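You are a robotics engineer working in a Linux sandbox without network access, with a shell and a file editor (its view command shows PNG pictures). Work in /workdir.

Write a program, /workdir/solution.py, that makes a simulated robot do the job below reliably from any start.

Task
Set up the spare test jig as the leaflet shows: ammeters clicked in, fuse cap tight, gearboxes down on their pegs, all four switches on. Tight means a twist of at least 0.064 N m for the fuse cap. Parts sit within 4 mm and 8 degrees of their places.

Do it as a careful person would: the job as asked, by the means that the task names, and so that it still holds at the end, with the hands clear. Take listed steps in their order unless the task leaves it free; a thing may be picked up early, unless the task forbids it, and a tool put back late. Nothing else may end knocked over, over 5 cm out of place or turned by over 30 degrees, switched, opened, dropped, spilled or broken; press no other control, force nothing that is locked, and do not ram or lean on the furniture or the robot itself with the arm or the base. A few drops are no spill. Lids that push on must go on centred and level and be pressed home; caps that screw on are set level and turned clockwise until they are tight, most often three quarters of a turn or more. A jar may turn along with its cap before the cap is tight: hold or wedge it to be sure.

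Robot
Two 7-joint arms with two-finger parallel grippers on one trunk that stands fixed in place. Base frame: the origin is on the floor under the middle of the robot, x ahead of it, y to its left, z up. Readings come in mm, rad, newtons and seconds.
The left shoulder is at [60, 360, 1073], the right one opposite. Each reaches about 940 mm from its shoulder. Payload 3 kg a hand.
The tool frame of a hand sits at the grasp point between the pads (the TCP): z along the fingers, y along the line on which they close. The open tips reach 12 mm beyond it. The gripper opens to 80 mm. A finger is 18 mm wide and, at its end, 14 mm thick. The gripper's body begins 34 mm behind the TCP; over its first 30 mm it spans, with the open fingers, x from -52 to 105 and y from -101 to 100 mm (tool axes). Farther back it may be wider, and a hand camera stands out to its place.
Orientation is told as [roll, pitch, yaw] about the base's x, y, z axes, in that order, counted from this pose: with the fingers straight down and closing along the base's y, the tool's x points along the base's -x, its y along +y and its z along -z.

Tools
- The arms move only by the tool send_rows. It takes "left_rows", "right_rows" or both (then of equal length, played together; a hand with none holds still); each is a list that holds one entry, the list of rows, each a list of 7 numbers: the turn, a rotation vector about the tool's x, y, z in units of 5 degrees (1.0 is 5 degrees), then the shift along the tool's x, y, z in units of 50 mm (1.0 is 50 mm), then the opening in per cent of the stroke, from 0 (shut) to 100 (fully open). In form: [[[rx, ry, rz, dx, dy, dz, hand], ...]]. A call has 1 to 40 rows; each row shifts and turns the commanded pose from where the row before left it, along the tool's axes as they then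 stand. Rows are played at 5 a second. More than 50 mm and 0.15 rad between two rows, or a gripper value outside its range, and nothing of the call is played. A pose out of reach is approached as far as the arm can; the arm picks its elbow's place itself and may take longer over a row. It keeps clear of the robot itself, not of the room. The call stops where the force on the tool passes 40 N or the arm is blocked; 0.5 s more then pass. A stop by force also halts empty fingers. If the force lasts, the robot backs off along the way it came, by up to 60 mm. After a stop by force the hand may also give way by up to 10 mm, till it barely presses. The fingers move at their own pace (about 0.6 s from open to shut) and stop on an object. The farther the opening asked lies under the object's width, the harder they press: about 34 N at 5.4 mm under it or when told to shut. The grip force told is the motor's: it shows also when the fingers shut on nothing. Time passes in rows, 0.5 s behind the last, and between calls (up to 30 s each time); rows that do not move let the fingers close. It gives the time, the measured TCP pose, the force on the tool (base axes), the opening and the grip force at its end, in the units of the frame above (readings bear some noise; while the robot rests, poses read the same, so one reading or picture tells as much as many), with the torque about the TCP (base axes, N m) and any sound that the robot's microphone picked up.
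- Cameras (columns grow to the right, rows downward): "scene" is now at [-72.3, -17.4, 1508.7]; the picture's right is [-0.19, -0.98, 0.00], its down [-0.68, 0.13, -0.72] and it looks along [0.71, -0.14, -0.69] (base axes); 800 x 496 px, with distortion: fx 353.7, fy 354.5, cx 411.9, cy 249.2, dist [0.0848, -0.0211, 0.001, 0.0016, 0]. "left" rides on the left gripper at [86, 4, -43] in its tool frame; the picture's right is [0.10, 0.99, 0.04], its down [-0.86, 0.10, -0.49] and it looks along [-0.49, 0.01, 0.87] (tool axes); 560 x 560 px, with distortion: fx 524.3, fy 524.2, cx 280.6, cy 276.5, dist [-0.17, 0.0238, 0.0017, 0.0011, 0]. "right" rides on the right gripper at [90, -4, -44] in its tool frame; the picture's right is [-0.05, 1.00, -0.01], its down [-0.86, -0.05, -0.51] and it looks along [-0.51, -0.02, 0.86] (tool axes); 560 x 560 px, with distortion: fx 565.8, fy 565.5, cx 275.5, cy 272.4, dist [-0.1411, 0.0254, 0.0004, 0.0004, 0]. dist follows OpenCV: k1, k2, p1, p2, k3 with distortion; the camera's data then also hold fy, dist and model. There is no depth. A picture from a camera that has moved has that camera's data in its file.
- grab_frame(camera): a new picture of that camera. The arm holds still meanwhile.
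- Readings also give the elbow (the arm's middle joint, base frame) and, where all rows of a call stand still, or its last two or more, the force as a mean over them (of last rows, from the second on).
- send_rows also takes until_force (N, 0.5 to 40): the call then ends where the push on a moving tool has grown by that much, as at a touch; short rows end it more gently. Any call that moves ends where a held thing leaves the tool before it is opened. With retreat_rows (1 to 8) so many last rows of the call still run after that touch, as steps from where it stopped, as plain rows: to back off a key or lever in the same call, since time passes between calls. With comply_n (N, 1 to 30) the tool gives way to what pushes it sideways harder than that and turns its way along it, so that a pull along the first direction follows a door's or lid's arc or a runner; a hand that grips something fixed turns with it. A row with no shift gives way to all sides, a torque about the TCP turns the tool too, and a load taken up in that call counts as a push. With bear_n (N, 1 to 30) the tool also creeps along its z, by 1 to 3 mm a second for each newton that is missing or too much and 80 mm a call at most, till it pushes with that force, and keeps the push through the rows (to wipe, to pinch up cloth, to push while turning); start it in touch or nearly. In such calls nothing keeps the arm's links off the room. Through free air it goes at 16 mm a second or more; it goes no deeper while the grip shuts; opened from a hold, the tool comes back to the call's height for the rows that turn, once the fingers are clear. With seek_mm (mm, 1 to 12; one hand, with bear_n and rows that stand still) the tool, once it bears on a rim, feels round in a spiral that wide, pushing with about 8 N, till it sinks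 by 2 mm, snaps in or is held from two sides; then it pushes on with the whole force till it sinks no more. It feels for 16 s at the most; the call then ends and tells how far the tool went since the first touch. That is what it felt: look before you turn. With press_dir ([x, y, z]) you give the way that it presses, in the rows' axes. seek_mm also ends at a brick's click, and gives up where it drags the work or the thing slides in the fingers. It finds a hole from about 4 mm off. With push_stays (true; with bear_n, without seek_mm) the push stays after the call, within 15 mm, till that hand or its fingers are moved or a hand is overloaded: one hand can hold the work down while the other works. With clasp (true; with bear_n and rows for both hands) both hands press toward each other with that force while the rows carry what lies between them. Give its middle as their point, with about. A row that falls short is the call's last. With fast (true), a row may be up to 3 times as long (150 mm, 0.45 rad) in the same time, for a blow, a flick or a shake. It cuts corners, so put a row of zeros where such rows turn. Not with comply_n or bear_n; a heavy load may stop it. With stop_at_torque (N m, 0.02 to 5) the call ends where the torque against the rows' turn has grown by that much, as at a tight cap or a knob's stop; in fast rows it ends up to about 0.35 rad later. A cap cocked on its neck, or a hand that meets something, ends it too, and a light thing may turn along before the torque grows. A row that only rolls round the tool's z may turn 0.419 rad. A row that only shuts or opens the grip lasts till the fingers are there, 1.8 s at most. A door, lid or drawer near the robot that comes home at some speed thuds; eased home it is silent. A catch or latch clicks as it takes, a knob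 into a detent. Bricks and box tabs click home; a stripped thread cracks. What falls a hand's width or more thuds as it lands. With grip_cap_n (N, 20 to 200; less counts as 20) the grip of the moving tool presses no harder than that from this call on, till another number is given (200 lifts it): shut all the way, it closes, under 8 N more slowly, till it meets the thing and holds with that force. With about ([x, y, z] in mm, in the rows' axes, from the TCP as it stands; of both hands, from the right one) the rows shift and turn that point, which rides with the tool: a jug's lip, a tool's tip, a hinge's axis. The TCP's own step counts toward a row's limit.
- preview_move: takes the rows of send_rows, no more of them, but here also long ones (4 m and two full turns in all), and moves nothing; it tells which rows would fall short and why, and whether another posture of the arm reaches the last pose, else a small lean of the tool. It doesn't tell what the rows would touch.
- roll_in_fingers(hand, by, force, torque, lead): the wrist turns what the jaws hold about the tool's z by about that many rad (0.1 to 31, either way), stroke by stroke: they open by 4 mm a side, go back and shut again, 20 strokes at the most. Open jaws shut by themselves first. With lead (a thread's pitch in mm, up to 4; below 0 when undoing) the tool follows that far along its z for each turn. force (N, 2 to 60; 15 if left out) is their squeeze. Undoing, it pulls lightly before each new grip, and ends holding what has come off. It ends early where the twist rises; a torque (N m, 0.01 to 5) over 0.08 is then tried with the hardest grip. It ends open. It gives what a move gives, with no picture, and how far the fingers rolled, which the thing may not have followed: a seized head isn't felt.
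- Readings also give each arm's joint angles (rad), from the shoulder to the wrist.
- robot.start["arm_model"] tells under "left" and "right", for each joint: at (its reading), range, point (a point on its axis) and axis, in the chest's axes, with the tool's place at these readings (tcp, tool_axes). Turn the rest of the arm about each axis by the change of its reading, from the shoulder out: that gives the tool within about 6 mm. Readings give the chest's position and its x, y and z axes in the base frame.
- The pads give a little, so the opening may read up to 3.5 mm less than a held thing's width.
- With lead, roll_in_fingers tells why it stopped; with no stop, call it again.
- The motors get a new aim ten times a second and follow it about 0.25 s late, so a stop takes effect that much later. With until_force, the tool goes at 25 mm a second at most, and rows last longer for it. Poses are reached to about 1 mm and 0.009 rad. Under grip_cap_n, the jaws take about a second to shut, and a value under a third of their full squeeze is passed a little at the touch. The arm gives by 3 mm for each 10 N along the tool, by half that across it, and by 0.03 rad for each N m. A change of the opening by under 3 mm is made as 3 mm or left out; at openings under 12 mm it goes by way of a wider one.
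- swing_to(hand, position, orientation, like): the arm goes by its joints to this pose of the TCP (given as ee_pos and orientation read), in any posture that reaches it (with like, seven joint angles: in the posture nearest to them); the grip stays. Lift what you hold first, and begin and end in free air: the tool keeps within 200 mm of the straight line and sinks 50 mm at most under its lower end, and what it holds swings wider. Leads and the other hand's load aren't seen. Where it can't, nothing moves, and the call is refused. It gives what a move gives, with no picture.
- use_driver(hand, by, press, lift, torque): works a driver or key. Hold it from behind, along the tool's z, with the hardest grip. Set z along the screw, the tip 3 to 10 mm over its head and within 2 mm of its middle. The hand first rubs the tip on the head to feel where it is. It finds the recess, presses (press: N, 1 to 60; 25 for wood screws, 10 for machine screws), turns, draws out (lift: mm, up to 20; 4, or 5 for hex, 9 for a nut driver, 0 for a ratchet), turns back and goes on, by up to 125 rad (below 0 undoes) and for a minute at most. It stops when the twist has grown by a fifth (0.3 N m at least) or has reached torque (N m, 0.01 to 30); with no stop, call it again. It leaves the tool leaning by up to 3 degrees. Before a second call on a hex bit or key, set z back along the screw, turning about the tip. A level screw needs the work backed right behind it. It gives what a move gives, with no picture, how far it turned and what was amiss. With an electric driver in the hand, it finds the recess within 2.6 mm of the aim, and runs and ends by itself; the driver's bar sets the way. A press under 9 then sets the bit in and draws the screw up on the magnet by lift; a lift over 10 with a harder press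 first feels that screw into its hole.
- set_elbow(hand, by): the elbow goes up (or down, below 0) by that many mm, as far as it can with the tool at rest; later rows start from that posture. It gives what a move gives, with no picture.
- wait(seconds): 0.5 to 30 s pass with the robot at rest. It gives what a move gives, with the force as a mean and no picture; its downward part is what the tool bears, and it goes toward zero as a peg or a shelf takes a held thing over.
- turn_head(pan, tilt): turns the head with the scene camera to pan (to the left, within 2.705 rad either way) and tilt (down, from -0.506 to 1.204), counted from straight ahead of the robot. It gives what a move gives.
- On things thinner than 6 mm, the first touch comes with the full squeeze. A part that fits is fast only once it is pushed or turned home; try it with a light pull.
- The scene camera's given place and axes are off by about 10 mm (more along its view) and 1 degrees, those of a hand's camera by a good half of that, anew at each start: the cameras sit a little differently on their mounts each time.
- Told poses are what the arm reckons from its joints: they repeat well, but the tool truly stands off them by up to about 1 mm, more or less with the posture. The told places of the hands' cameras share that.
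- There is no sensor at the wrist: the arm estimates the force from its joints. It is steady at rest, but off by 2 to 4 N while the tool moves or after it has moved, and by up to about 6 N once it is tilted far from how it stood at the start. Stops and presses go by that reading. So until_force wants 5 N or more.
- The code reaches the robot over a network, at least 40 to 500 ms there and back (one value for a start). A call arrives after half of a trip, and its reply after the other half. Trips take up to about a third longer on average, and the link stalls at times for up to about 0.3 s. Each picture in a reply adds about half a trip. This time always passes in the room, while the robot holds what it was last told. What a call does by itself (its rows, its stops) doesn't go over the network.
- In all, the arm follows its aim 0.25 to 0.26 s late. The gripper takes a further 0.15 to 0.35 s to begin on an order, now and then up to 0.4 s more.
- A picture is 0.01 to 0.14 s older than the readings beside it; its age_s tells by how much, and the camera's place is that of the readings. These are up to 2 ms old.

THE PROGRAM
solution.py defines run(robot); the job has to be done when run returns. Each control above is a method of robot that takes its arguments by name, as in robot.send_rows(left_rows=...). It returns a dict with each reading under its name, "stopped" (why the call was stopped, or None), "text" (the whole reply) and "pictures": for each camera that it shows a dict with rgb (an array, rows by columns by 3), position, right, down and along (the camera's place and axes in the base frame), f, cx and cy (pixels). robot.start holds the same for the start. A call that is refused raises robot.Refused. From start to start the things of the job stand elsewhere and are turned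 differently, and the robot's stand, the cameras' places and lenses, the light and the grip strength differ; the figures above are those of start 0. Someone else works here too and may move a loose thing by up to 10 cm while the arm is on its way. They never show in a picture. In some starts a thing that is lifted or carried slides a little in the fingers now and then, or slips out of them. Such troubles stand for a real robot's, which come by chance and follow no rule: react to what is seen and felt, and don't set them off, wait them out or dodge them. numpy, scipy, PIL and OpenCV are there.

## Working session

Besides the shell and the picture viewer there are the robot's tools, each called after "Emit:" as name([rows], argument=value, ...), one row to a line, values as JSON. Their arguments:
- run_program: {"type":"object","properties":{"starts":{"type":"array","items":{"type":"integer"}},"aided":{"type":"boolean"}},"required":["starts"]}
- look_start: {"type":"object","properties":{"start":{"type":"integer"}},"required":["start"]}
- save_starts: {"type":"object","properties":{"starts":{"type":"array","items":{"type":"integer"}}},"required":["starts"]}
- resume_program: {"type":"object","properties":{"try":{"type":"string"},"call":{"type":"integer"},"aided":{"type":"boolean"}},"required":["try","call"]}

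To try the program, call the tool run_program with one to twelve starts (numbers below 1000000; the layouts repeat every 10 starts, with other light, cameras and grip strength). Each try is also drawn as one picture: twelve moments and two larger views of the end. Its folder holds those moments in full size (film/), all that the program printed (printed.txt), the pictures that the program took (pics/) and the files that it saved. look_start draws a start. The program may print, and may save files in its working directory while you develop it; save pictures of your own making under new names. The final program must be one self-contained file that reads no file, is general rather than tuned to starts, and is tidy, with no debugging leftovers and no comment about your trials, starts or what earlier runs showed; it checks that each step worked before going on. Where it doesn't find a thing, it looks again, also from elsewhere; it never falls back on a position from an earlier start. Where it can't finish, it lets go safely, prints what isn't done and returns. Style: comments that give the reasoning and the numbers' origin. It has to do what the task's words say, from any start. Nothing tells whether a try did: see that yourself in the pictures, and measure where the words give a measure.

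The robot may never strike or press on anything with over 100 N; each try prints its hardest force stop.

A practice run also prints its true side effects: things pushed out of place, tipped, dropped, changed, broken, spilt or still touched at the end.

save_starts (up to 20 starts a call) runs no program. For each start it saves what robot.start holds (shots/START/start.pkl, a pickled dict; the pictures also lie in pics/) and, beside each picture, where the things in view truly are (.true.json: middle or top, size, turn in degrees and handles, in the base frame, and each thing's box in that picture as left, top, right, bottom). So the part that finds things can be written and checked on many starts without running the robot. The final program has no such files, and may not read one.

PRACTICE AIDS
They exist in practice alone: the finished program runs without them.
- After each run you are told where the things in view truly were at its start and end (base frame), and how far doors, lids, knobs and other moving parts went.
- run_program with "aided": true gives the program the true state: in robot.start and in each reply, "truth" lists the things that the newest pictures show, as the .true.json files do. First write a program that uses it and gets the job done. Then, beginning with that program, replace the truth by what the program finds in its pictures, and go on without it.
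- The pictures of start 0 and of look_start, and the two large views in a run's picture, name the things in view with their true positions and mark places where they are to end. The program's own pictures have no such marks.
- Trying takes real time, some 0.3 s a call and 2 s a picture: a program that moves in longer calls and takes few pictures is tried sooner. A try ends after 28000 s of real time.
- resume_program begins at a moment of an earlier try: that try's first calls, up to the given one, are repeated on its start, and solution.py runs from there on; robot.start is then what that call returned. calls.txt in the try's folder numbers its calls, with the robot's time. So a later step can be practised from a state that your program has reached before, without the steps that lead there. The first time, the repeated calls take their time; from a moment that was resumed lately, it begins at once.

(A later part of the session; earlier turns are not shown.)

```bash
cd /workdir && ls && wc -l src/*.py && cat build.sh
```

```text
build.sh
dev
pics
runs
shots
solution.py
src
start0
summ.py
    13 src/00_head.py
   162 src/10_geometry.py
   120 src/20_arm.py
   257 src/30_vision.py
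    85 src/40_models.py
   120 src/45_jig.py
   221 src/46_finding.py
   206 src/47_kinds.py
   354 src/50_hand.py
   186 src/60_cell.py
   351 src/70_moving.py
   102 src/80_seating.py
   101 src/85_finishing.py
  2278 total
#!/bin/bash
# ./build.sh [extra.py]: dev build.  ./build.sh final: strips the #DEV lines.
cd /workdir
cat src/[0-9]*.py dev/devlib.py > dev/sol.py
if [ "$1" = final ]; then cat src/[0-9]*.py | grep -v '#DEV$' | sed -e :a -e '/^\n*$/{$d;N;ba' -e '}' > solution.py; else cat dev/sol.py "$@" > solution.py; fi
python -m py_compile solution.py; rm -rf __pycache__
```

```bash
cd /workdir && cat src/00_head.py src/10_geometry.py src/20_arm.py
```

```text
"""Set up the run-in jig: ammeters, fuse cap, gearboxes, switches, in the leaflet's order."""

from contextlib import suppress

import cv2
import numpy as np
from numpy.linalg import norm
from scipy.optimize import least_squares
from scipy.sparse.csgraph import dijkstra
from scipy.spatial import ConvexHull
from scipy.spatial.transform import Rotation


# ---------------------------------------------------------------------------
# Geometry. A pose is a 4 x 4 matrix in mm; most helpers also take stacks.
# ---------------------------------------------------------------------------

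EX, EY, EZ = np.eye(3)


def unit(v):
    v = np.asarray(v, float)
    return v / np.maximum(norm(v, axis=-1, keepdims=True), 1e-9)


def angle_between(a, b):
    return np.degrees(np.arccos(np.clip((unit(a) * unit(b)).sum(-1), -1, 1)))


def pose(R=np.eye(3), p=(0, 0, 0)):
    R, p = np.asarray(R, float), np.asarray(p, float)
    T = np.zeros(np.broadcast_shapes(R.shape[:-2], p.shape[:-1]) + (4, 4))
    T[..., :3, :3], T[..., :3, 3], T[..., 3, 3] = R, p, 1
    return T


def shift(p):
    return pose(p=p)


def rotation(vector):
    vector = np.array(vector, float)
    return Rotation.from_rotvec(vector.reshape(-1, 3)).as_matrix().reshape(vector.shape + (3,))


def rotation_vector(R):
    return Rotation.from_matrix(R[..., :3, :3]).as_rotvec()


def turn(axis, degrees, about=(0, 0, 0)):
    R = rotation(np.radians(degrees)[..., None] * unit(axis))
    about = np.asarray(about, float)
    return pose(R, about - (R @ about[..., None])[..., 0])


def frame(z, x, p=(0, 0, 0)):
    """The pose with this z axis and with its x axis as near to x as can be."""
    z = unit(z)
    y = unit(np.cross(z, x))
    return pose(np.stack(np.broadcast_arrays(np.cross(y, z), y, z), -1), p)


def inverse(T):
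    Rt = np.swapaxes(T[..., :3, :3], -1, -2)
    return pose(Rt, -(Rt @ T[..., :3, 3:])[..., 0])


def apply(T, points):
    """Points (3 or n x 3) carried by one pose or by a stack of poses."""
    points = np.asarray(points, float)
    if points.ndim == 1:
        return T[..., :3, :3] @ points + T[..., :3, 3]
    return points @ np.swapaxes(T[..., :3, :3], -1, -2) + T[..., None, :3, 3]


def nudged(T, step):
    """T shifted by step[:3] (mm) and turned by step[3:] (rad) in its own axes."""
    return T @ pose(rotation(step[..., 3:6]), step[..., :3])


def apart(A, B):
    """Distance (mm) and angle (degrees) between poses."""
    cosine = ((A[..., :3, :3] * B[..., :3, :3]).sum((-1, -2)) - 1) / 2
    return norm(A[..., :3, 3] - B[..., :3, 3], axis=-1), np.degrees(np.arccos(np.clip(cosine, -1, 1)))


def grid(*axes):
    """All combinations of the given values, as one flat array per axis."""
    return [a.ravel() for a in np.meshgrid(*[np.asarray(a, float) for a in axes], indexing="ij")]


class Boxes:
    """Oriented boxes: poses (... x n x 4 x 4) and half sizes (n x 3)."""

    def __init__(self, poses=np.zeros((0, 4, 4)), halves=np.zeros((0, 3))):
        self.poses, self.halves = poses, halves

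    @staticmethod
    def spanning(spans, scale=1.0):
        """Boxes from rows of (x0, x1, y0, y1, z0, z1)."""
        spans = np.array(spans, float).reshape(-1, 3, 2) * scale
        return Boxes(shift(spans.mean(2)), np.ptp(spans, axis=2) / 2)

    def at(self, T):
        return Boxes(T[..., None, :, :] @ self.poses, self.halves)

    def grown(self, margin):
        return Boxes(self.poses, self.halves + margin)

    def distances(self, point):
        return norm(np.maximum(abs(apply(inverse(self.poses), point)) - self.halves, 0), axis=1)

    def near(self, point, distance):
        keep = self.distances(point) < distance
        return Boxes(self.poses[keep], self.halves[keep])

    def without(self, point):
        """All boxes but those that hold the point."""
        keep = self.distances(point) > 0
        return Boxes(self.poses[keep], self.halves[keep])

    def __add__(self, other):
        lead = np.broadcast_shapes(self.poses.shape[:-3], other.poses.shape[:-3])
        both = [np.broadcast_to(b.poses, lead + b.poses.shape[-3:]) for b in (self, other)]
        return Boxes(np.concatenate(both, -3), np.concatenate([self.halves, other.halves]))

    def screen(self, eye, points):
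        """Which points lie in or behind a box, seen from the eye."""
        hidden = np.zeros(len(points), bool)
        if not len(points):
            return hidden
        rays, to_boxes = points - eye, self.poses[:, :3, 3] - eye
        middle, distances, radii = unit(rays.mean(0)), norm(to_boxes, axis=1), norm(self.halves, axis=1)
        cone = angle_between(rays, middle).max() + np.degrees(np.arcsin(np.minimum(radii / distances, 1)))
        near = (distances < radii) | (angle_between(to_boxes, middle) < cone)
        for T, half in zip(self.poses[near], self.halves[near, :, None]):
            origin, steps = ((eye - T[:3, 3]) @ T[:3, :3])[:, None], T[:3, :3].T @ rays.T + 1e-9
            a, b = (-half - origin) / steps, (half - origin) / steps
            enter, leave = np.minimum(a, b).max(0), np.maximum(a, b).min(0)
            hidden |= (enter < leave) & (enter < 1) & (enter > 0)
        return hidden

    def gap(self, other, enough=40.0):
        """Least gap to the other boxes by separating axes (below 0: overlap), capped at `enough`."""
        lead = np.broadcast_shapes(self.poses.shape[:-3], other.poses.shape[:-3])
        count = int(np.prod(lead))
        out = np.full(count, float(enough))
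        if count and len(self.halves) and len(other.halves):
            A, B = (np.broadcast_to(b.poses, lead + b.poses.shape[-3:]).reshape(count, -1, 4, 4)
                    for b in (self, other))
            radii = norm(self.halves, axis=1)
            for j, b in enumerate(other.halves):
                centres = (A[:, :, :3, 3] - B[:, j, None, :3, 3]) @ B[:, j, :3, :3]
                outside = norm(np.maximum(abs(centres) - b, 0), axis=-1)
                k, i = np.nonzero(outside - radii < np.maximum(out, 0)[:, None])
                if len(k):
                    R = np.swapaxes(B[k, j, :3, :3], 1, 2) @ A[k, i, :3, :3]
                    np.minimum.at(out, k, self._separation(R, centres[k, i], self.halves[i], b))
        return out.reshape(lead)

    @staticmethod
    def _separation(R, t, a, b):
        """Boxes of half sizes a at (R, t) against the box b at the origin."""
        size = abs(R)
        best = np.maximum((abs(t) - b - (size * a[:, None]).sum(2)).max(1),
                          (abs((t[:, :, None] * R).sum(1)) - a - b @ size).max(1))
        m, n = [1, 2, 0], [2, 0, 1]
        for i, (j, k) in enumerate(zip(m, n)):
            room = (abs(t[:, k, None] * R[:, j] - t[:, j, None] * R[:, k]) - b[j] * size[:, k] - b[k] * size[:, j]
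                    - a[:, m] * size[:, i][:, n] - a[:, n] * size[:, i][:, m])
            length = np.hypot(R[:, j], R[:, k])
            best = np.maximum(best, np.where(length > 0.05, room / np.maximum(length, 0.05), -np.inf).max(1))
        return best


# ---------------------------------------------------------------------------
# Arms: kinematics and shape.
# ---------------------------------------------------------------------------

# Links with all joints at zero, from robot.start["arm_model"].
UPPER_ARM = np.array([82.5, 0, 316])
FOREARM = np.array([-82.5, 0, 384])
WRIST_TO_TCP = np.array([-88.0, 0, 207])
STRETCH = norm(UPPER_ARM) + norm(FOREARM)
TOOL_DOWN = np.diag([-1.0, 1, -1])  # the tool's axes at roll = pitch = yaw = 0
STROKE = 80.0

# The hand in tool axes, from the task's figures and from pictures of one hand taken by the other:
# palm (front and rear half), the box on its back, the camera's stalk, and the flange.
HAND_BODY = Boxes.spanning([(-20, 20, -101, 101, -64, -34), (-27, 27, -104, 104, -120, -64),
                            (-52, -18, -17, 17, -84, -39), (20, 90, -9, 9, -102, -64),
                            (-45, 52, -88, 88, -145, -105)])
CAMERA_CASE = Boxes.spanning([(-15, 15, -15, 15, -33, 0)])  # in the camera's own axes
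USUAL_MOUNT = frame([-0.5, 0, 0.87], EY, [88, 0, -44])  # for planning; each start's own is read from its pictures
# Each finger, when shut: a tip 14 mm thick, and a shank that steps out to 26 mm.
FINGER = Boxes.spanning([(-9, 9, 0, 14, -8, 11.5), (-10, 10, 2, 20, -15, -8), (-11, 11, 6, 26, -36, -15)])


def finger_boxes(opening):
    aside = shift(np.multiply.outer(opening, EY / 2))
    return FINGER.at(aside) + FINGER.at(turn(EZ, 180) @ aside)


def axis_rotation(axis, angle):
    R = np.zeros(np.shape(angle) + (3, 3))
    i, j = (axis + 1) % 3, (axis + 2) % 3
    R[..., axis, axis] = 1
    R[..., i, i] = R[..., j, j] = np.cos(angle)
    R[..., j, i] = np.sin(angle)
    R[..., i, j] = -R[..., j, i]
    return R


class Kinematics:
    """Joints turn about z, y, z, y, z, y, z in turn; the left arm's z joints count the other way."""

    def __init__(self, model, chest):
        self.shoulder = np.add(model["point"][0], chest)
        self.side = np.sign(self.shoulder[1])
        self.signs = np.where(np.arange(7) % 2, 1, model["axis"][0][2]).round()
        self.low, self.high = np.array(model["range"]).T

    def forward(self, q):
        """Tool pose, elbow and wrist point for joint angles (... x 7)."""
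        a = np.moveaxis(np.asarray(q) * self.signs, -1, 0)
        R = axis_rotation(2, a[0]) @ axis_rotation(1, a[1]) @ axis_rotation(2, a[2])
        elbow = self.shoulder + R @ UPPER_ARM
        R = R @ axis_rotation(1, a[3])
        wrist = elbow + R @ FOREARM
        R = R @ axis_rotation(2, a[4]) @ axis_rotation(1, a[5])
        return pose(R @ axis_rotation(2, a[6]), wrist + R @ WRIST_TO_TCP), elbow, wrist

    def link_boxes(self, q):
        """The last wrist link, the wrist joint and the forearm."""
        T, elbow, wrist = self.forward(q)
        wrist_frame = frame(T[..., :3, 2], wrist - T[..., :3, 3], T[..., :3, 3])
        forearm_frame = frame(elbow - wrist, wrist_frame[..., :3, 1], wrist)
        return (Boxes.spanning([(-44, 44, -44, 44, -290, -140), (40, 140, -55, 55, -260, -155)]).at(wrist_frame)
                + Boxes.spanning([(-95, 95, -50, 50, -40, 400)]).at(forearm_frame))

    def slack(self, T):
        """How far (mm) the arm stays from its full stretch at these poses, at best."""
        x, y, z = np.moveaxis(apply(inverse(T), self.shoulder), -1, 0)
        return STRETCH - np.hypot(np.hypot(x, y) + WRIST_TO_TCP[0], z + WRIST_TO_TCP[2])

    def solve(self, T, near=None, pull=0.15):
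        """The easiest posture for each pose (n x 4 x 4) and its strain; inf where there is none.

        The last joint is sampled, and the other six follow in closed form. Strain grows near the
        joint limits, near full stretch and with a low or inward elbow; about 3 is comfortable.
        """
        T = np.asarray(T).reshape(-1, 4, 4)
        best, strain = np.zeros((len(T), 7)), np.full(len(T), np.inf)
        last = np.linspace(self.low[6] + 0.06, self.high[6] - 0.06, 64) * self.signs[6]
        to_shoulder = ((self.shoulder - T[:, :3, 3])[:, None] @ T[:, :3, :3])[:, 0]
        u = np.einsum("kij,nj->nki", axis_rotation(2, last), to_shoulder) + WRIST_TO_TCP
        span = norm(u, axis=-1)
        a, b = norm(UPPER_ARM), norm(FOREARM)
        straight = np.arctan2(UPPER_ARM[0], UPPER_ARM[2]) - np.arctan2(FOREARM[0], FOREARM[2])
        q4 = straight + np.arccos(np.clip((span ** 2 - a * a - b * b) / (2 * a * b), -1, 1))
        vx = -(UPPER_ARM[0] * np.cos(q4) - UPPER_ARM[2] * np.sin(q4) + FOREARM[0])
        vz = -(UPPER_ARM[0] * np.sin(q4) + UPPER_ARM[2] * np.cos(q4) + FOREARM[2])
        ratio = vz / np.hypot(u[..., 0], u[..., 2])
        n, k = (np.tile(i, 2) for i in np.nonzero((span < STRETCH - 2) & (abs(ratio) < 1)))
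        if not len(n):
            return best, strain
        u, q4, span, q7 = u[n, k], q4[n, k], span[n, k], last[k]
        branch = np.repeat([1, -1], len(n) // 2)
        q6 = np.arctan2(-u[:, 0], u[:, 2]) + branch * np.arccos(ratio[n, k])
        q5 = np.arctan2(0, vx[n, k]) - np.arctan2(u[:, 1], u[:, 0] * np.cos(q6) + u[:, 2] * np.sin(q6))
        R = (T[n, :3, :3] @ axis_rotation(2, -q7) @ axis_rotation(1, -q6) @ axis_rotation(2, -q5)
             @ axis_rotation(1, -q4))
        elbow = R @ UPPER_ARM
        base = ((np.maximum(260 - elbow[:, 2], 0) / 150) ** 2 + 40 / (STRETCH - span + 2)
                + (np.maximum(-self.side * elbow[:, 1] - 0.6 * np.maximum(elbow[:, 0], 0) - 60, 0) / 50) ** 2)
        base[elbow[:, 2] < -110] = np.inf
        for flip in (1, -1):
            q = np.stack([np.arctan2(flip * R[:, 1, 2], flip * R[:, 0, 2]),
                          flip * np.arccos(np.clip(R[:, 2, 2], -1, 1)),
                          np.arctan2(flip * R[:, 2, 1], -flip * R[:, 2, 0]), q4, q5, q6, q7], 1) * self.signs
            q[:, :6] = (q[:, :6] + np.pi) % (2 * np.pi) - np.pi
            margin = np.minimum(q - self.low, self.high - q)
            cost = base + (0.25 / np.maximum(margin, 0.01)).sum(1) + q ** 2 @ [0.15, 0, 0.15, 0, 0.4, 0, 0]
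            if near is not None:
                cost += pull * ((q - np.broadcast_to(near, best.shape)[n]) ** 2).sum(1)
            cost[margin.min(1) < 0.05] = np.inf
            np.minimum.at(strain, n, cost)
            won = np.isfinite(cost) & (cost == strain[n])
            best[n[won]] = q[won]
        return best, strain

    def strain(self, T):
        return self.solve(T)[1].reshape(np.shape(T)[:-2])
```

```bash
cd /workdir && cat src/30_vision.py src/40_models.py src/45_jig.py
```

```text
# ---------------------------------------------------------------------------
# Seeing: pictures, shapes made of convex solids, and fitting the one to the other.
# ---------------------------------------------------------------------------

# How surfaces look: brightness, yellowness and redness, all counted from the bench top's colour.
LOOKS = {"bench": (1, 0, 0), "black": (0.3, 0, 0), "slate": (0.75, -0.05, -0.05), "bezel": (1.05, 0, 0),
         "steel": (0.9, 0, 0), "white": (1.4, 0, 0.03), "beige": (1.05, 0.08, 0.08), "brass": (0.9, 0.6, 0.25),
         "yellow": (0.95, 0.7, 0.15), "orange": (0.8, 0.7, 0.42), "pink": (0.85, 0.2, 0.42),
         "wood": (0.8, 0.35, 0.33)}
MATERIALS = list(LOOKS)
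LOOK_TABLE = np.array(list(LOOKS.values()), np.float32)


def ramp(x, low, high):
    """-1 at `low`, +1 at `high`."""
    return np.clip(2 * (x - low) / (high - low) - 1, -1, 1)


def sample(image, uv, outside=0.0):
    """The image's values at pixel positions of any shape."""
    flat = np.asarray(uv, np.float32).reshape(-1, 2)
    padded = np.resize(flat, (len(flat) // 1024 + 1, 1024, 2))
    got = cv2.remap(image, padded, None, cv2.INTER_LINEAR, borderValue=(outside,) * 4)
    return got.reshape((-1,) + image.shape[2:])[:len(flat)].reshape(np.shape(uv)[:-1] + image.shape[2:])


def told_pose(picture):
    return frame(picture["along"], picture["right"], picture["position"])


class Camera:
    """What is learnt about one camera: how far it truly sits from its told pose, and its colour cast."""

    def __init__(self):
        self.correction = np.eye(4)
        self.bench_rgb = np.array([140.0, 140, 140])


class View:
    """One picture, freed of distortion. `hiders` are boxes that may stand in the line of sight."""

    def __init__(self, picture, camera, hiders=Boxes()):
        self.camera, self.told, self.hiders = camera, told_pose(picture), hiders
        self.focal = np.array([picture["f"], picture.get("fy", picture["f"])])
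        self.centre = np.array([picture["cx"], picture["cy"]]) + 16
        height, width = picture["rgb"].shape[:2]
        self.size = np.array([width, height]) + 32
        K = np.array([[self.focal[0], 0, picture["cx"]], [0, self.focal[1], picture["cy"]], [0, 0, 1]])
        wider = K.copy()
        wider[:2, 2] = self.centre
        source = cv2.initUndistortRectifyMap(K, np.array(picture.get("dist", np.zeros(5)), float), None, wider,
                                             tuple(self.size.tolist()), cv2.CV_32FC2)[0]
        self.rgb = cv2.remap(np.ascontiguousarray(picture["rgb"], np.uint8), source, None, cv2.INTER_CUBIC,
                             borderMode=cv2.BORDER_REPLICATE)
        self.valid = ((source > 2) & (source < [width - 3, height - 3])).all(2).astype(np.uint8)
        self.balance(camera.bench_rgb)

    def balance(self, bench_rgb):
        """Turn the colours into brightness, yellowness and redness against the bench top."""
        r, g, b = cv2.split(cv2.GaussianBlur(self.rgb / np.float32(bench_rgb), (0, 0), 0.8))
        level = np.maximum(np.maximum(r, g), b) + 0.08
        self.look = cv2.merge([(r + 2 * g + b) / 4, ((r + g) / 2 - b) / level, (r - g) / level])

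    @property
    def pose(self):
        return self.told @ self.camera.correction

    @property
    def eye(self):
        return self.pose[:3, 3]

    def project(self, points):
        T = self.pose
        q = (points - T[:3, 3]) @ T[:3, :3]
        return q[..., :2] / np.maximum(q[..., 2:], 0.5) * self.focal + self.centre

    def rays(self, uv):
        xy = (np.asarray(uv) - self.centre) / self.focal
        return unit(np.concatenate([xy, np.ones_like(xy[..., :1])], -1) @ self.pose[:3, :3].T)

    def on_level(self, uv, z):
        rays = self.rays(uv)
        return self.eye + rays * (z - self.eye[2]) / np.minimum(rays[..., 2:], -0.02)

    def sees(self, points, hiders=Boxes()):
        """Which points lie in the picture with no box in front of them."""
        seen = sample(self.valid, self.project(points)) > 0
        seen[seen] = ~(self.hiders + hiders).screen(self.eye, points[seen])
        return seen


def block(x0, x1, y0, y1, z0, z1, bevel=0.0):
    """Corners of a box with bevelled edges."""
    corners = np.stack(grid((x0, x1), (y0, y1), (z0, z1)), 1)
    inward = -np.sign(corners - corners.mean(0)) * bevel
    return np.concatenate([corners + inward * (1 - axis) for axis in np.eye(3)])


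def round_bar(axis, centre, *rings, sides=14):
    """Corners of a turned solid along an axis; rings are (place on the axis, radius)."""
    angles = np.arange(sides) * 2 * np.pi / sides
    circle = np.stack([np.cos(angles), np.sin(angles)], 1)
    return np.concatenate([np.insert(centre + radius * circle, axis, place, 1) for place, radius in rings])


def slab(x0, x1, *outline):
    """Corners of an outline in the y-z plane, drawn out along x."""
    return np.array([(x, y, z) for x in (x0, x1) for y, z in outline], float)


class Shape:
    """A thing's look, as a list of (material, corners of a convex solid)."""

    def __init__(self, solids, scale, spacing):
        planes, edges, surface, self.first_plane = [], [], [], []
        self.solids = [(material, corners * scale) for material, corners in solids]
        self.material = np.array([MATERIALS.index(material) for material, _ in solids])
        count = 0
        for number, (_, corners) in enumerate(self.solids):
            hull = ConvexHull(corners)
            _, first, face = np.unique(hull.equations.round(4) + 0.0, axis=0, return_index=True, return_inverse=True)
            face = face.ravel() + count
            self.first_plane.append(count)
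            planes.append(hull.equations[first])
            count += len(first)
            i, k = np.nonzero(face[:, None] < face[hull.neighbors])
            edges.append(np.c_[corners[hull.simplices[i, (k + 1) % 3]], corners[hull.simplices[i, (k + 2) % 3]],
                               face[i], face[hull.neighbors[i, k]], np.full(len(i), number)])
            surface.append(np.c_[corners[hull.simplices].reshape(-1, 9), face, np.full(len(face), number)])
        self.planes, self.triangles, edges = np.concatenate(planes), np.concatenate(surface), np.concatenate(edges)
        # Points along every edge, each standing for a piece of its length.
        along = edges[:, 3:6] - edges[:, :3]
        pieces = np.ceil(norm(along, axis=1) / spacing).astype(int)
        which = np.repeat(np.arange(len(edges)), pieces)
        share = (np.arange(len(which)) - (np.cumsum(pieces) - pieces)[which] + 0.5) / pieces[which]
        self.points = edges[which, :3] + share[:, None] * along[which]
        self.directions = unit(along[which])
        self.weights = norm(along[which], axis=1) / pieces[which] / spacing
        self.faces, self.solid = edges[which, 6:8].astype(int), edges[which, 8].astype(int)

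    def cast(self, eye, points):
        """For rays from the eye through the points: where each enters each solid (1 = at the point)."""
        slope = np.float32(points - eye) @ np.float32(self.planes[:, :3].T)
        reach = np.float32(-(self.planes[:, :3] @ eye + self.planes[:, 3])) / (slope + np.float32(1e-9))
        enter = np.maximum.reduceat(np.where(slope < 0, reach, 0), self.first_plane, 1)
        leave = np.minimum.reduceat(np.where(slope < 0, np.inf, reach), self.first_plane, 1)
        return np.where(enter < leave, enter, np.inf)

    def outline(self, eye):
        """The edge points at which, seen from the eye, one material ends and another begins.

        Gives their numbers, their outward directions and the step in look from outside to inside.
        """
        facing = (self.planes[:, :3] @ eye + self.planes[:, 3] > 0)[self.faces]
        index = np.nonzero(facing[:, 0] != facing[:, 1])[0]
        rays = self.points[index] - eye
        outward = unit(np.cross(rays, self.directions[index]))
        outward *= np.sign((outward * self.planes[self.faces[index], :3].sum(1)).sum(1))[:, None]
        hits = self.cast(eye, self.points[index] + 0.4 * outward)
        hits[np.arange(len(index)), self.solid[index]] = np.inf
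        nearest = hits.min(1)
        inside = self.material[self.solid[index]]
        behind = np.where(np.isfinite(nearest), self.material[hits.argmin(1)], 0)
        keep = ((nearest - 1) * norm(rays, axis=1) > -1.5) & (inside != behind)
        return index[keep], outward[keep], (LOOK_TABLE[inside] - LOOK_TABLE[behind])[keep]

    def skin(self, area):
        """Points spread over the outer surface, about one to each `area`: place, normal, material."""
        corners = self.triangles[:, :9].reshape(-1, 3, 3)
        sizes = norm(np.cross(corners[:, 1] - corners[:, 0], corners[:, 2] - corners[:, 0]), axis=1) / 2
        which = np.searchsorted(np.cumsum(sizes), np.arange(area / 2, sizes.sum(), area))
        points = (np.random.default_rng(0).dirichlet([1, 1, 1], len(which))[:, :, None] * corners[which]).sum(1)
        face, solid = self.triangles[which, 9:].astype(int).T
        normals = self.planes[face, :3]
        heights = (points + 0.05 * normals) @ self.planes[:, :3].T + self.planes[:, 3]
        free = np.maximum.reduceat(heights, self.first_plane, 1).min(1) > 0
        return points[free], normals[free], self.material[solid[free]]


class Edges:
    """A shape's outline at pose T, matched to the edges that a view shows within `reach` mm of it."""

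    def __init__(self, shape, T, view, reach, hiders=Boxes()):
        self.view = view
        eye = apply(inverse(T), view.eye)
        index, outward, step = shape.outline(eye)
        seen = view.sees(apply(T, shape.points[index]), hiders)
        self.index, outward, step = index[seen], outward[seen], step[seen]
        self.points = shape.points[self.index]
        uv = view.project(apply(T, self.points))
        self.normals = unit(view.project(apply(T, self.points + 0.5 * outward)) - uv)
        self.mm_per_px = norm(self.points - eye, axis=1) / view.focal[0]
        limits = np.maximum(reach / self.mm_per_px, 2.5)
        widest = int(min(limits.max(initial=3), 45)) + 2
        offsets = np.arange(-widest, widest + 1)
        line = uv[:, None] + offsets[:, None] * self.normals[:, None]
        sideways = 1.5 * self.normals[:, None, ::-1] * [1, -1]
        profile = sum(sample(view.look, line + k * sideways, np.nan) for k in (-1, 0, 1)) / 3
        fall = np.nan_to_num(profile[:, :-2] - profile[:, 2:]) / 2
        # Where the two sides differ clearly, only a step the right way round counts.
        clear = norm(step, axis=1) > 0.2
        strength = np.where(clear[:, None], (fall * unit(step)[:, None]).sum(2), norm(fall, axis=2))
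        middle, offsets = strength[:, 1:-1], offsets[2:-2]
        peak = (middle >= strength[:, :-2]) & (middle > strength[:, 2:]) & (abs(offsets) <= limits[:, None])
        merit = np.where(peak, np.sqrt(np.clip(middle, 0, 0.15)) * np.exp(-0.6 * (offsets / limits[:, None]) ** 2), 0)
        best, rows = merit.argmax(1), np.arange(len(uv))
        before, top, after = (strength[rows, best + k] for k in range(3))
        self.offsets = offsets[best] + np.clip(0.5 * (after - before) / (2 * top - before - after + 1e-9), -0.5, 0.5)
        self.found = uv + self.offsets[:, None] * self.normals
        self.sure = np.where(merit[rows, best] > 0, np.clip((top - 0.012) / 0.025, 0, 1), 0)
        self.worth = shape.weights[self.index] * np.where(clear, 1, 0.4)

    def misses(self, uv):
        """How far (mm) projected outline points lie from their edges."""
        return ((uv - self.found) * self.normals).sum(1) * self.mm_per_px


def agreement(matches, tolerance):
    """The share of the expected outline that lies on a real edge, and that outline's size."""
    worth = sum(m.worth.sum() for m in matches)
    hit = sum((m.worth * m.sure * (abs(m.offsets) < np.maximum(tolerance / m.mm_per_px, 1.2))).sum() for m in matches)
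    return hit / max(worth, 1e-6), worth


def trust(T, mm, degrees):
    """A prior for fit_pose: the pose is believed to about so many mm and degrees."""
    return T, np.diag(np.repeat([mm, np.radians(degrees)], 3) ** -2.0)


def fit_pose(shape, T, views, reaches, hiders=Boxes(), prior=None):
    """Pull a pose onto the edges in the views, in rounds of shrinking reach (mm).

    prior is (pose, 6 x 6 weights on the step away from it). Gives the pose and the last matches.
    """
    matches = []
    for reach in reaches:
        matches = [Edges(shape, T, view, reach, hiders) for view in views]
        for _ in range(3):
            normal, pull = np.diag([0.05] * 3 + [30.0] * 3), np.zeros(6)
            for m in matches:
                to_camera = inverse(m.view.pose) @ T
                q = apply(to_camera, m.points)
                misses = m.misses(m.view.project(apply(T, m.points)))
                n = m.normals * m.view.focal / q[:, 2:] * m.mm_per_px[:, None]
                slope = np.c_[n, -(n * q[:, :2]).sum(1) / q[:, 2]] @ to_camera[:3, :3]
                J = np.c_[slope, np.cross(m.points, slope)]
                weight = m.worth * m.sure / (1 + (misses / (0.3 * reach)) ** 2)
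                normal += J.T @ (J * weight[:, None])
                pull -= J.T @ (weight * misses)
            if prior:
                away = inverse(prior[0]) @ T
                normal += prior[1]
                pull -= prior[1] @ np.r_[away[:3, 3], rotation_vector(away)]
            T = nudged(T, np.linalg.solve(normal, pull))
    return T, matches


# ---------------------------------------------------------------------------
# The things of the job. Their measures were taken from calibrated pictures. All are in
# hundredths of the distance between two bays (about 1 mm); that scale is measured anew.
# Jig axes: x along the bays to the right, y from the switches to the back, z up from the bench.
# Each part's axes are those it has when it is in its place.
# ---------------------------------------------------------------------------

BAYS = (-150, -50, 50, 150)
DECK, PLATE_TOP, SOCKET_TOP, NECK_TOP = 44.9, 52.8, 62.4, 69.2
SOCKET_Y, PIN_X, PEGS_Y = 204.4, 9.5, (101.9, 134.9)
NECK = (231.8, 11.0)
SWITCH_PIVOT = np.array([-12.0, -0.4, 53])  # from the middle of its bay; the lever leans 16 degrees either way
HOLDER_GROOVES = (-84.5, 15.5)


def jig_solids():
    solids = [("beige", block(-200.3, 200.3, -29.1, 232, 0, DECK - 0.2, 2)),
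              ("white", block(-195.1, 195.1, -20.5, 230.3, DECK - 0.2, DECK)),
              ("slate", block(200, 261.9, -20.9, 43.4, 0, DECK, 2)),
              ("black", round_bar(2, NECK, (DECK, 9.45), (NECK_TOP, 9.45)))]
    for x in BAYS:
        solids += [("slate", block(x - 34.6, x + 34.1, 27.4, 150.7, DECK, PLATE_TOP, 1)),
                   ("slate", block(x + 4.2, x + 29.8, 29.3, 42.4, PLATE_TOP, 128.1, 1.5)),
                   ("black", block(x - 29.8, x + 29.8, 192.6, 216.3, DECK, SOCKET_TOP))]
        solids += [("white", round_bar(2, (x, y), (PLATE_TOP, 6.1), (101.3, 6.1), (105.4, 3.5))) for y in PEGS_Y]
        solids += [("brass", round_bar(2, (x + dx, SOCKET_Y), (SOCKET_TOP, 4.2), (SOCKET_TOP + 0.2, 4.2)))
                   for dx in (-PIN_X, PIN_X)]
    return solids


def jig_spans():
    """The case, its lugs, the fuse block and neck; per bay plate, post, wires, socket, switch, pegs."""
    spans = [(-200.3, 200.3, -29, 232, 0, DECK), (-220, 220, 90, 114, 0, 5), (200, 262, -21, 43.4, 0, DECK),
             (NECK[0] - 9, NECK[0] + 9, NECK[1] - 9, NECK[1] + 9, DECK, NECK_TOP)]
    for x in BAYS:
        spans += [(x - 34.6, x + 34.1, 27, 151, DECK, PLATE_TOP), (x + 4, x + 30, 29, 42.5, PLATE_TOP, 128),
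                  (x + 14, x + 21, 42, 82, 117, 119), (x - 30, x + 30, 192.6, 216.3, DECK, SOCKET_TOP),
                  (x - 18, x - 6, -9, 9, DECK, 76)]
        spans += [(x - 6, x + 6, y - 6, y + 6, PLATE_TOP, 105) for y in PEGS_Y]
    return spans


def lever_solids():
    """A switch's lever, upright on its pivot."""
    return [("steel", round_bar(2, (0, 0), (4, 1.9), (20, 2.9), (22.3, 1.5), sides=8))]


def ammeter_solids():
    """Case, bezel, dial and pins; the origin lies between the pins' roots."""
    return [("black", block(-29.7, 29.7, -2.5, 13.4, 0.3, 54.5, 1.9)),
            ("bezel", block(-32, 32, -14.6, -1.5, 0, 58.2, 1.4)),
            ("white", block(-30.2, 30.2, -14.7, -14.6, 22.2, 56.3))] + [
        ("brass", round_bar(2, (x, 0), (0.3, 2), (-12.2, 2), (-13.7, 1.1), sides=8)) for x in (-PIN_X, PIN_X)]


def cap_solids():
    """Knob, threaded stem and fuse; the origin is the middle of the knob's underside."""
    return [("black", round_bar(2, (0, 0), (0, 10.35), (14.7, 10.35))),
            ("black", round_bar(2, (0, 0), (-7.9, 5.4), (0, 5.4))),
            ("steel", round_bar(2, (0, 0), (-22.3, 2.4), (-7.9, 2.4), sides=8))]


def gearbox_solids():
    """Foot, housing, two top blocks, wheel cover, motor cover, motor, gears, crank and screw lugs."""
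    housing = [(-8.4, 4.8), (-24.6, 10.7), (-45.3, 15.5), (-53.2, 32.2), (-54.4, 45.3), (-43.5, 58.2),
               (-29.5, 71.6), (-9.9, 74.3), (40.3, 62), (54.2, 57.4), (50.1, 35.7)]
    lugs = [(-50, 35.7), (-43.5, 60.1), (-21.3, 70), (-2.5, 72.1), (45.6, 63.7), (49.5, 39.6), (-35.5, 13.1),
            (-16.6, 7.7)]
    return [("yellow", block(-13.1, 13.1, -8.3, 46.6, 0, 35)), ("yellow", slab(-9.7, 9.7, *housing)),
            ("yellow", block(-13.2, 13.2, 8.3, 23, 66, 78)), ("yellow", block(-8.6, 8.6, 37.5, 44.8, 62, 70.5)),
            ("yellow", round_bar(0, (-23.5, 39.1), (0, 24.7), (-12.7, 24.7), (-15.9, 18.2))),
            ("yellow", block(8, 22.6, -27.9, -18.1, 48.1, 64.5)),
            ("steel", round_bar(1, (17.3, 58.7), (-18.1, 5.4), (-8, 5.4), sides=10)),
            ("orange", round_bar(0, (18.5, 55.6), (-13.2, 15), (-9.7, 15))),
            ("orange", round_bar(0, (36, 48.7), (9.7, 12.7), (13.1, 12.7))),
            ("pink", round_bar(0, (3.5, 60.1), (16.4, 8.5), (19.4, 8.5), sides=10)),
            ("pink", block(9.7, 16, -6.5, 11.5, 66.1, 69.7))] + [
        ("yellow", round_bar(0, lug, (-13.1, 4.3), (13.1, 4.3), sides=8)) for lug in lugs]


def holder_spans():
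    """The wooden meter holder: board, the tube for the cap, and two pairs of rails."""
    return [(-85, 85, -125, 125, 0, 6), (-43, -21, 84, 106, 6, 30)] + [
        (-81, 81, groove + side - 5, groove + side + 5, 6, 21) for groove in HOLDER_GROOVES for side in (-9, 9)]

# ---------------------------------------------------------------------------
# Finding the jig, which also serves to calibrate the cameras.
# ---------------------------------------------------------------------------

USUAL_BENCH_HEIGHT = 740.0  # only a first guess for the search; the true height is fitted


class Jig:
    def __init__(self, T, scale):
        self.T, self.scale = T, scale
        self.shape = Shape(jig_solids(), scale, 4.0)
        self.boxes = Boxes.spanning(jig_spans(), scale).at(T)
        self.bench = T[2, 3]
        self.bearing = np.degrees(np.arctan2(T[1, 1], T[0, 1]))  # of the look from its front to its back

    def at(self, x, y, z):
        """The pose with the jig's axes at a place given in model measures."""
        return self.T @ shift(self.scale * np.array([x, y, z], float))

    def point(self, x, y, z):
        """A place given in mm along the jig's axes."""
        return apply(self.T, [x, y, z])

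    def covers(self, points):
        x, y, _ = np.moveaxis(apply(inverse(self.T), points), -1, 0) / self.scale
        return (abs(x) < 200) & (y > -29) & (y < 232)

    def floor_under(self, point):
        return self.bench + DECK * self.scale * self.covers(point)


def spot_jig(view):
    """Match the jig's plan (white deck, grey plates, black sockets) against a view laid flat."""
    cell = 4.0
    level = USUAL_BENCH_HEIGHT + PLATE_TOP
    xs, ys = np.arange(200, 1300, cell), np.arange(-1000, 1000, cell)
    ground = np.stack(np.broadcast_arrays(xs[:, None], ys, level), -1)
    flat = sample(view.look[..., 0], view.project(ground), 1.0)
    offsets = np.stack(np.meshgrid(*[np.arange(-72, 73) * cell] * 2, indexing="ij"), -1)
    best = (-1, None, None)
    for yaw, scale in zip(*grid(np.arange(-126, -53, 3), np.arange(0.88, 1.17, 0.035))):
        axes = turn(EZ, yaw)
        x, y = np.moveaxis(offsets @ axes[:2, :2] / scale + [0, 105], -1, 0)
        from_bay = abs(x % 100 - 50)
        inside = (abs(x) < 196) & (y > -24) & (y < 232)
        plan = 1.0 - 0.5 * ((from_bay < 34) & (y > 24) & (y < 150)) - 0.9 * ((from_bay < 30) & (y > 186) & (y < 224))
        plan = cv2.GaussianBlur(np.float32(plan), (0, 0), 0.8)
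        match = np.nan_to_num(cv2.matchTemplate(flat, plan, cv2.TM_CCOEFF_NORMED, mask=np.uint8(inside)), posinf=0)
        match[match > 1] = 0
        i, j = np.unravel_index(match.argmax(), match.shape)
        if match[i, j] > best[0]:
            middle = shift([xs[i + 72], ys[j + 72], USUAL_BENCH_HEIGHT])
            best = (match[i, j], middle @ axes @ shift([0, -105 * scale, 0]), scale)
    return Jig(*best[1:]) if best[0] > 0.45 else None


def slide_onto(jig, view, reach):
    """The level shift of the jig under which its light and dark surfaces best match the view."""
    points, normals, material = jig.shape.skin(90)
    eye = apply(inverse(jig.T), view.eye)
    seen = (((eye - points) * normals).sum(1) > 0) & (points[:, 2] > DECK * jig.scale - 1)
    seen[seen] = jig.shape.cast(eye, points[seen]).min(1) > 0.999
    seen &= view.sees(apply(jig.T, points))
    points, expected = apply(jig.T, points[seen]), LOOK_TABLE[material[seen], 0]
    if len(points) < 100:
        return points[:0], np.zeros(3)
    steps = np.arange(-reach, reach + 1, 3)
    shifts = np.stack(grid(steps, steps, [0]), 1)
    found = sample(view.look[..., 0], view.project(points + shifts[:, None]), np.nan)
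    found = np.nan_to_num(found - np.nanmean(found, 1, keepdims=True))
    return points, shifts[(unit(found) @ (expected - expected.mean())).argmax()]


def calibrate(jig, views, rough=False):
    """Fit the jig's place, turn and scale together with the cameras' corrections."""
    cameras = list({id(view.camera): view.camera for view in views}.values())
    # A camera is said to be off by some mm and tenths of a degree.
    usual_error = np.tile([8.0, 8, 8, 0.015, 0.015, 0.015], len(cameras))

    def solve(misses, softness):
        first = np.concatenate([np.r_[c.correction[:3, 3], rotation_vector(c.correction)] for c in cameras])

        def placed(x):
            for camera, step in zip(cameras, (x[5:] * usual_error).reshape(-1, 6)):
                camera.correction = nudged(np.eye(4), step)
            return jig.T @ shift(x[:3]) @ turn(EZ, x[3] / 4), 1 + x[4] / 200

        fit = least_squares(lambda x: np.r_[misses(*placed(x)), softness * x[5:], x[:5] / 100],
                            np.r_[np.zeros(5), first / usual_error], loss="cauchy", f_scale=softness, max_nfev=15)
        T, growth = placed(fit.x)
        return Jig(T, jig.scale * growth)

    for reach in (42, 18) if rough else ():
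        slid = [(view, *slide_onto(jig, view, reach)) for view in views]
        pairs = [(view, apply(inverse(jig.T), points[::40]), view.project(points[::40] + step))
                 for view, points, step in slid]
        jig = solve(lambda T, growth: np.concatenate(
            [(view.project(apply(T, points * growth)) - uv).ravel() for view, points, uv in pairs]), 8)
    for reach in (8, 6, 4, 3, 2, 1.2) if rough else (2, 1.2, 1):
        matches = [Edges(jig.shape, jig.T, view, reach) for view in views]
        jig = solve(lambda T, growth: np.concatenate(
            [np.sqrt(m.worth * m.sure) * m.misses(m.view.project(apply(T, m.points * growth)))
             / np.maximum(m.mm_per_px / 0.6, 1) for m in matches]), 0.3 * reach)
    return jig, [agreement([m], 0.8)[0] for m in matches]


def bench_colour(jig, views):
    """The bench top's colour in these views: the commonest one beside the jig."""
    x, y, z = grid(np.r_[-560:-220:8, 280:580:8], np.arange(-20, 420, 8), [0])
    spots = apply(jig.T, np.c_[x, y, z])
    colours = np.concatenate([sample(view.rgb, view.project(spots[view.sees(spots, jig.boxes)])) for view in views])
    logs = np.log(colours + 1.0)
    if len(logs) < 200:
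        return None
    traits = np.c_[logs[:, 1] / 0.2, (logs[:, 0] - logs[:, 2]) / 0.06]
    tries = traits[::len(traits) // 200]
    alike = norm(tries[:, None] - traits, axis=2) < 1
    return np.median(colours[alike[(alike.sum(1) * np.exp(0.2 * tries[:, 0])).argmax()]], 0)
```

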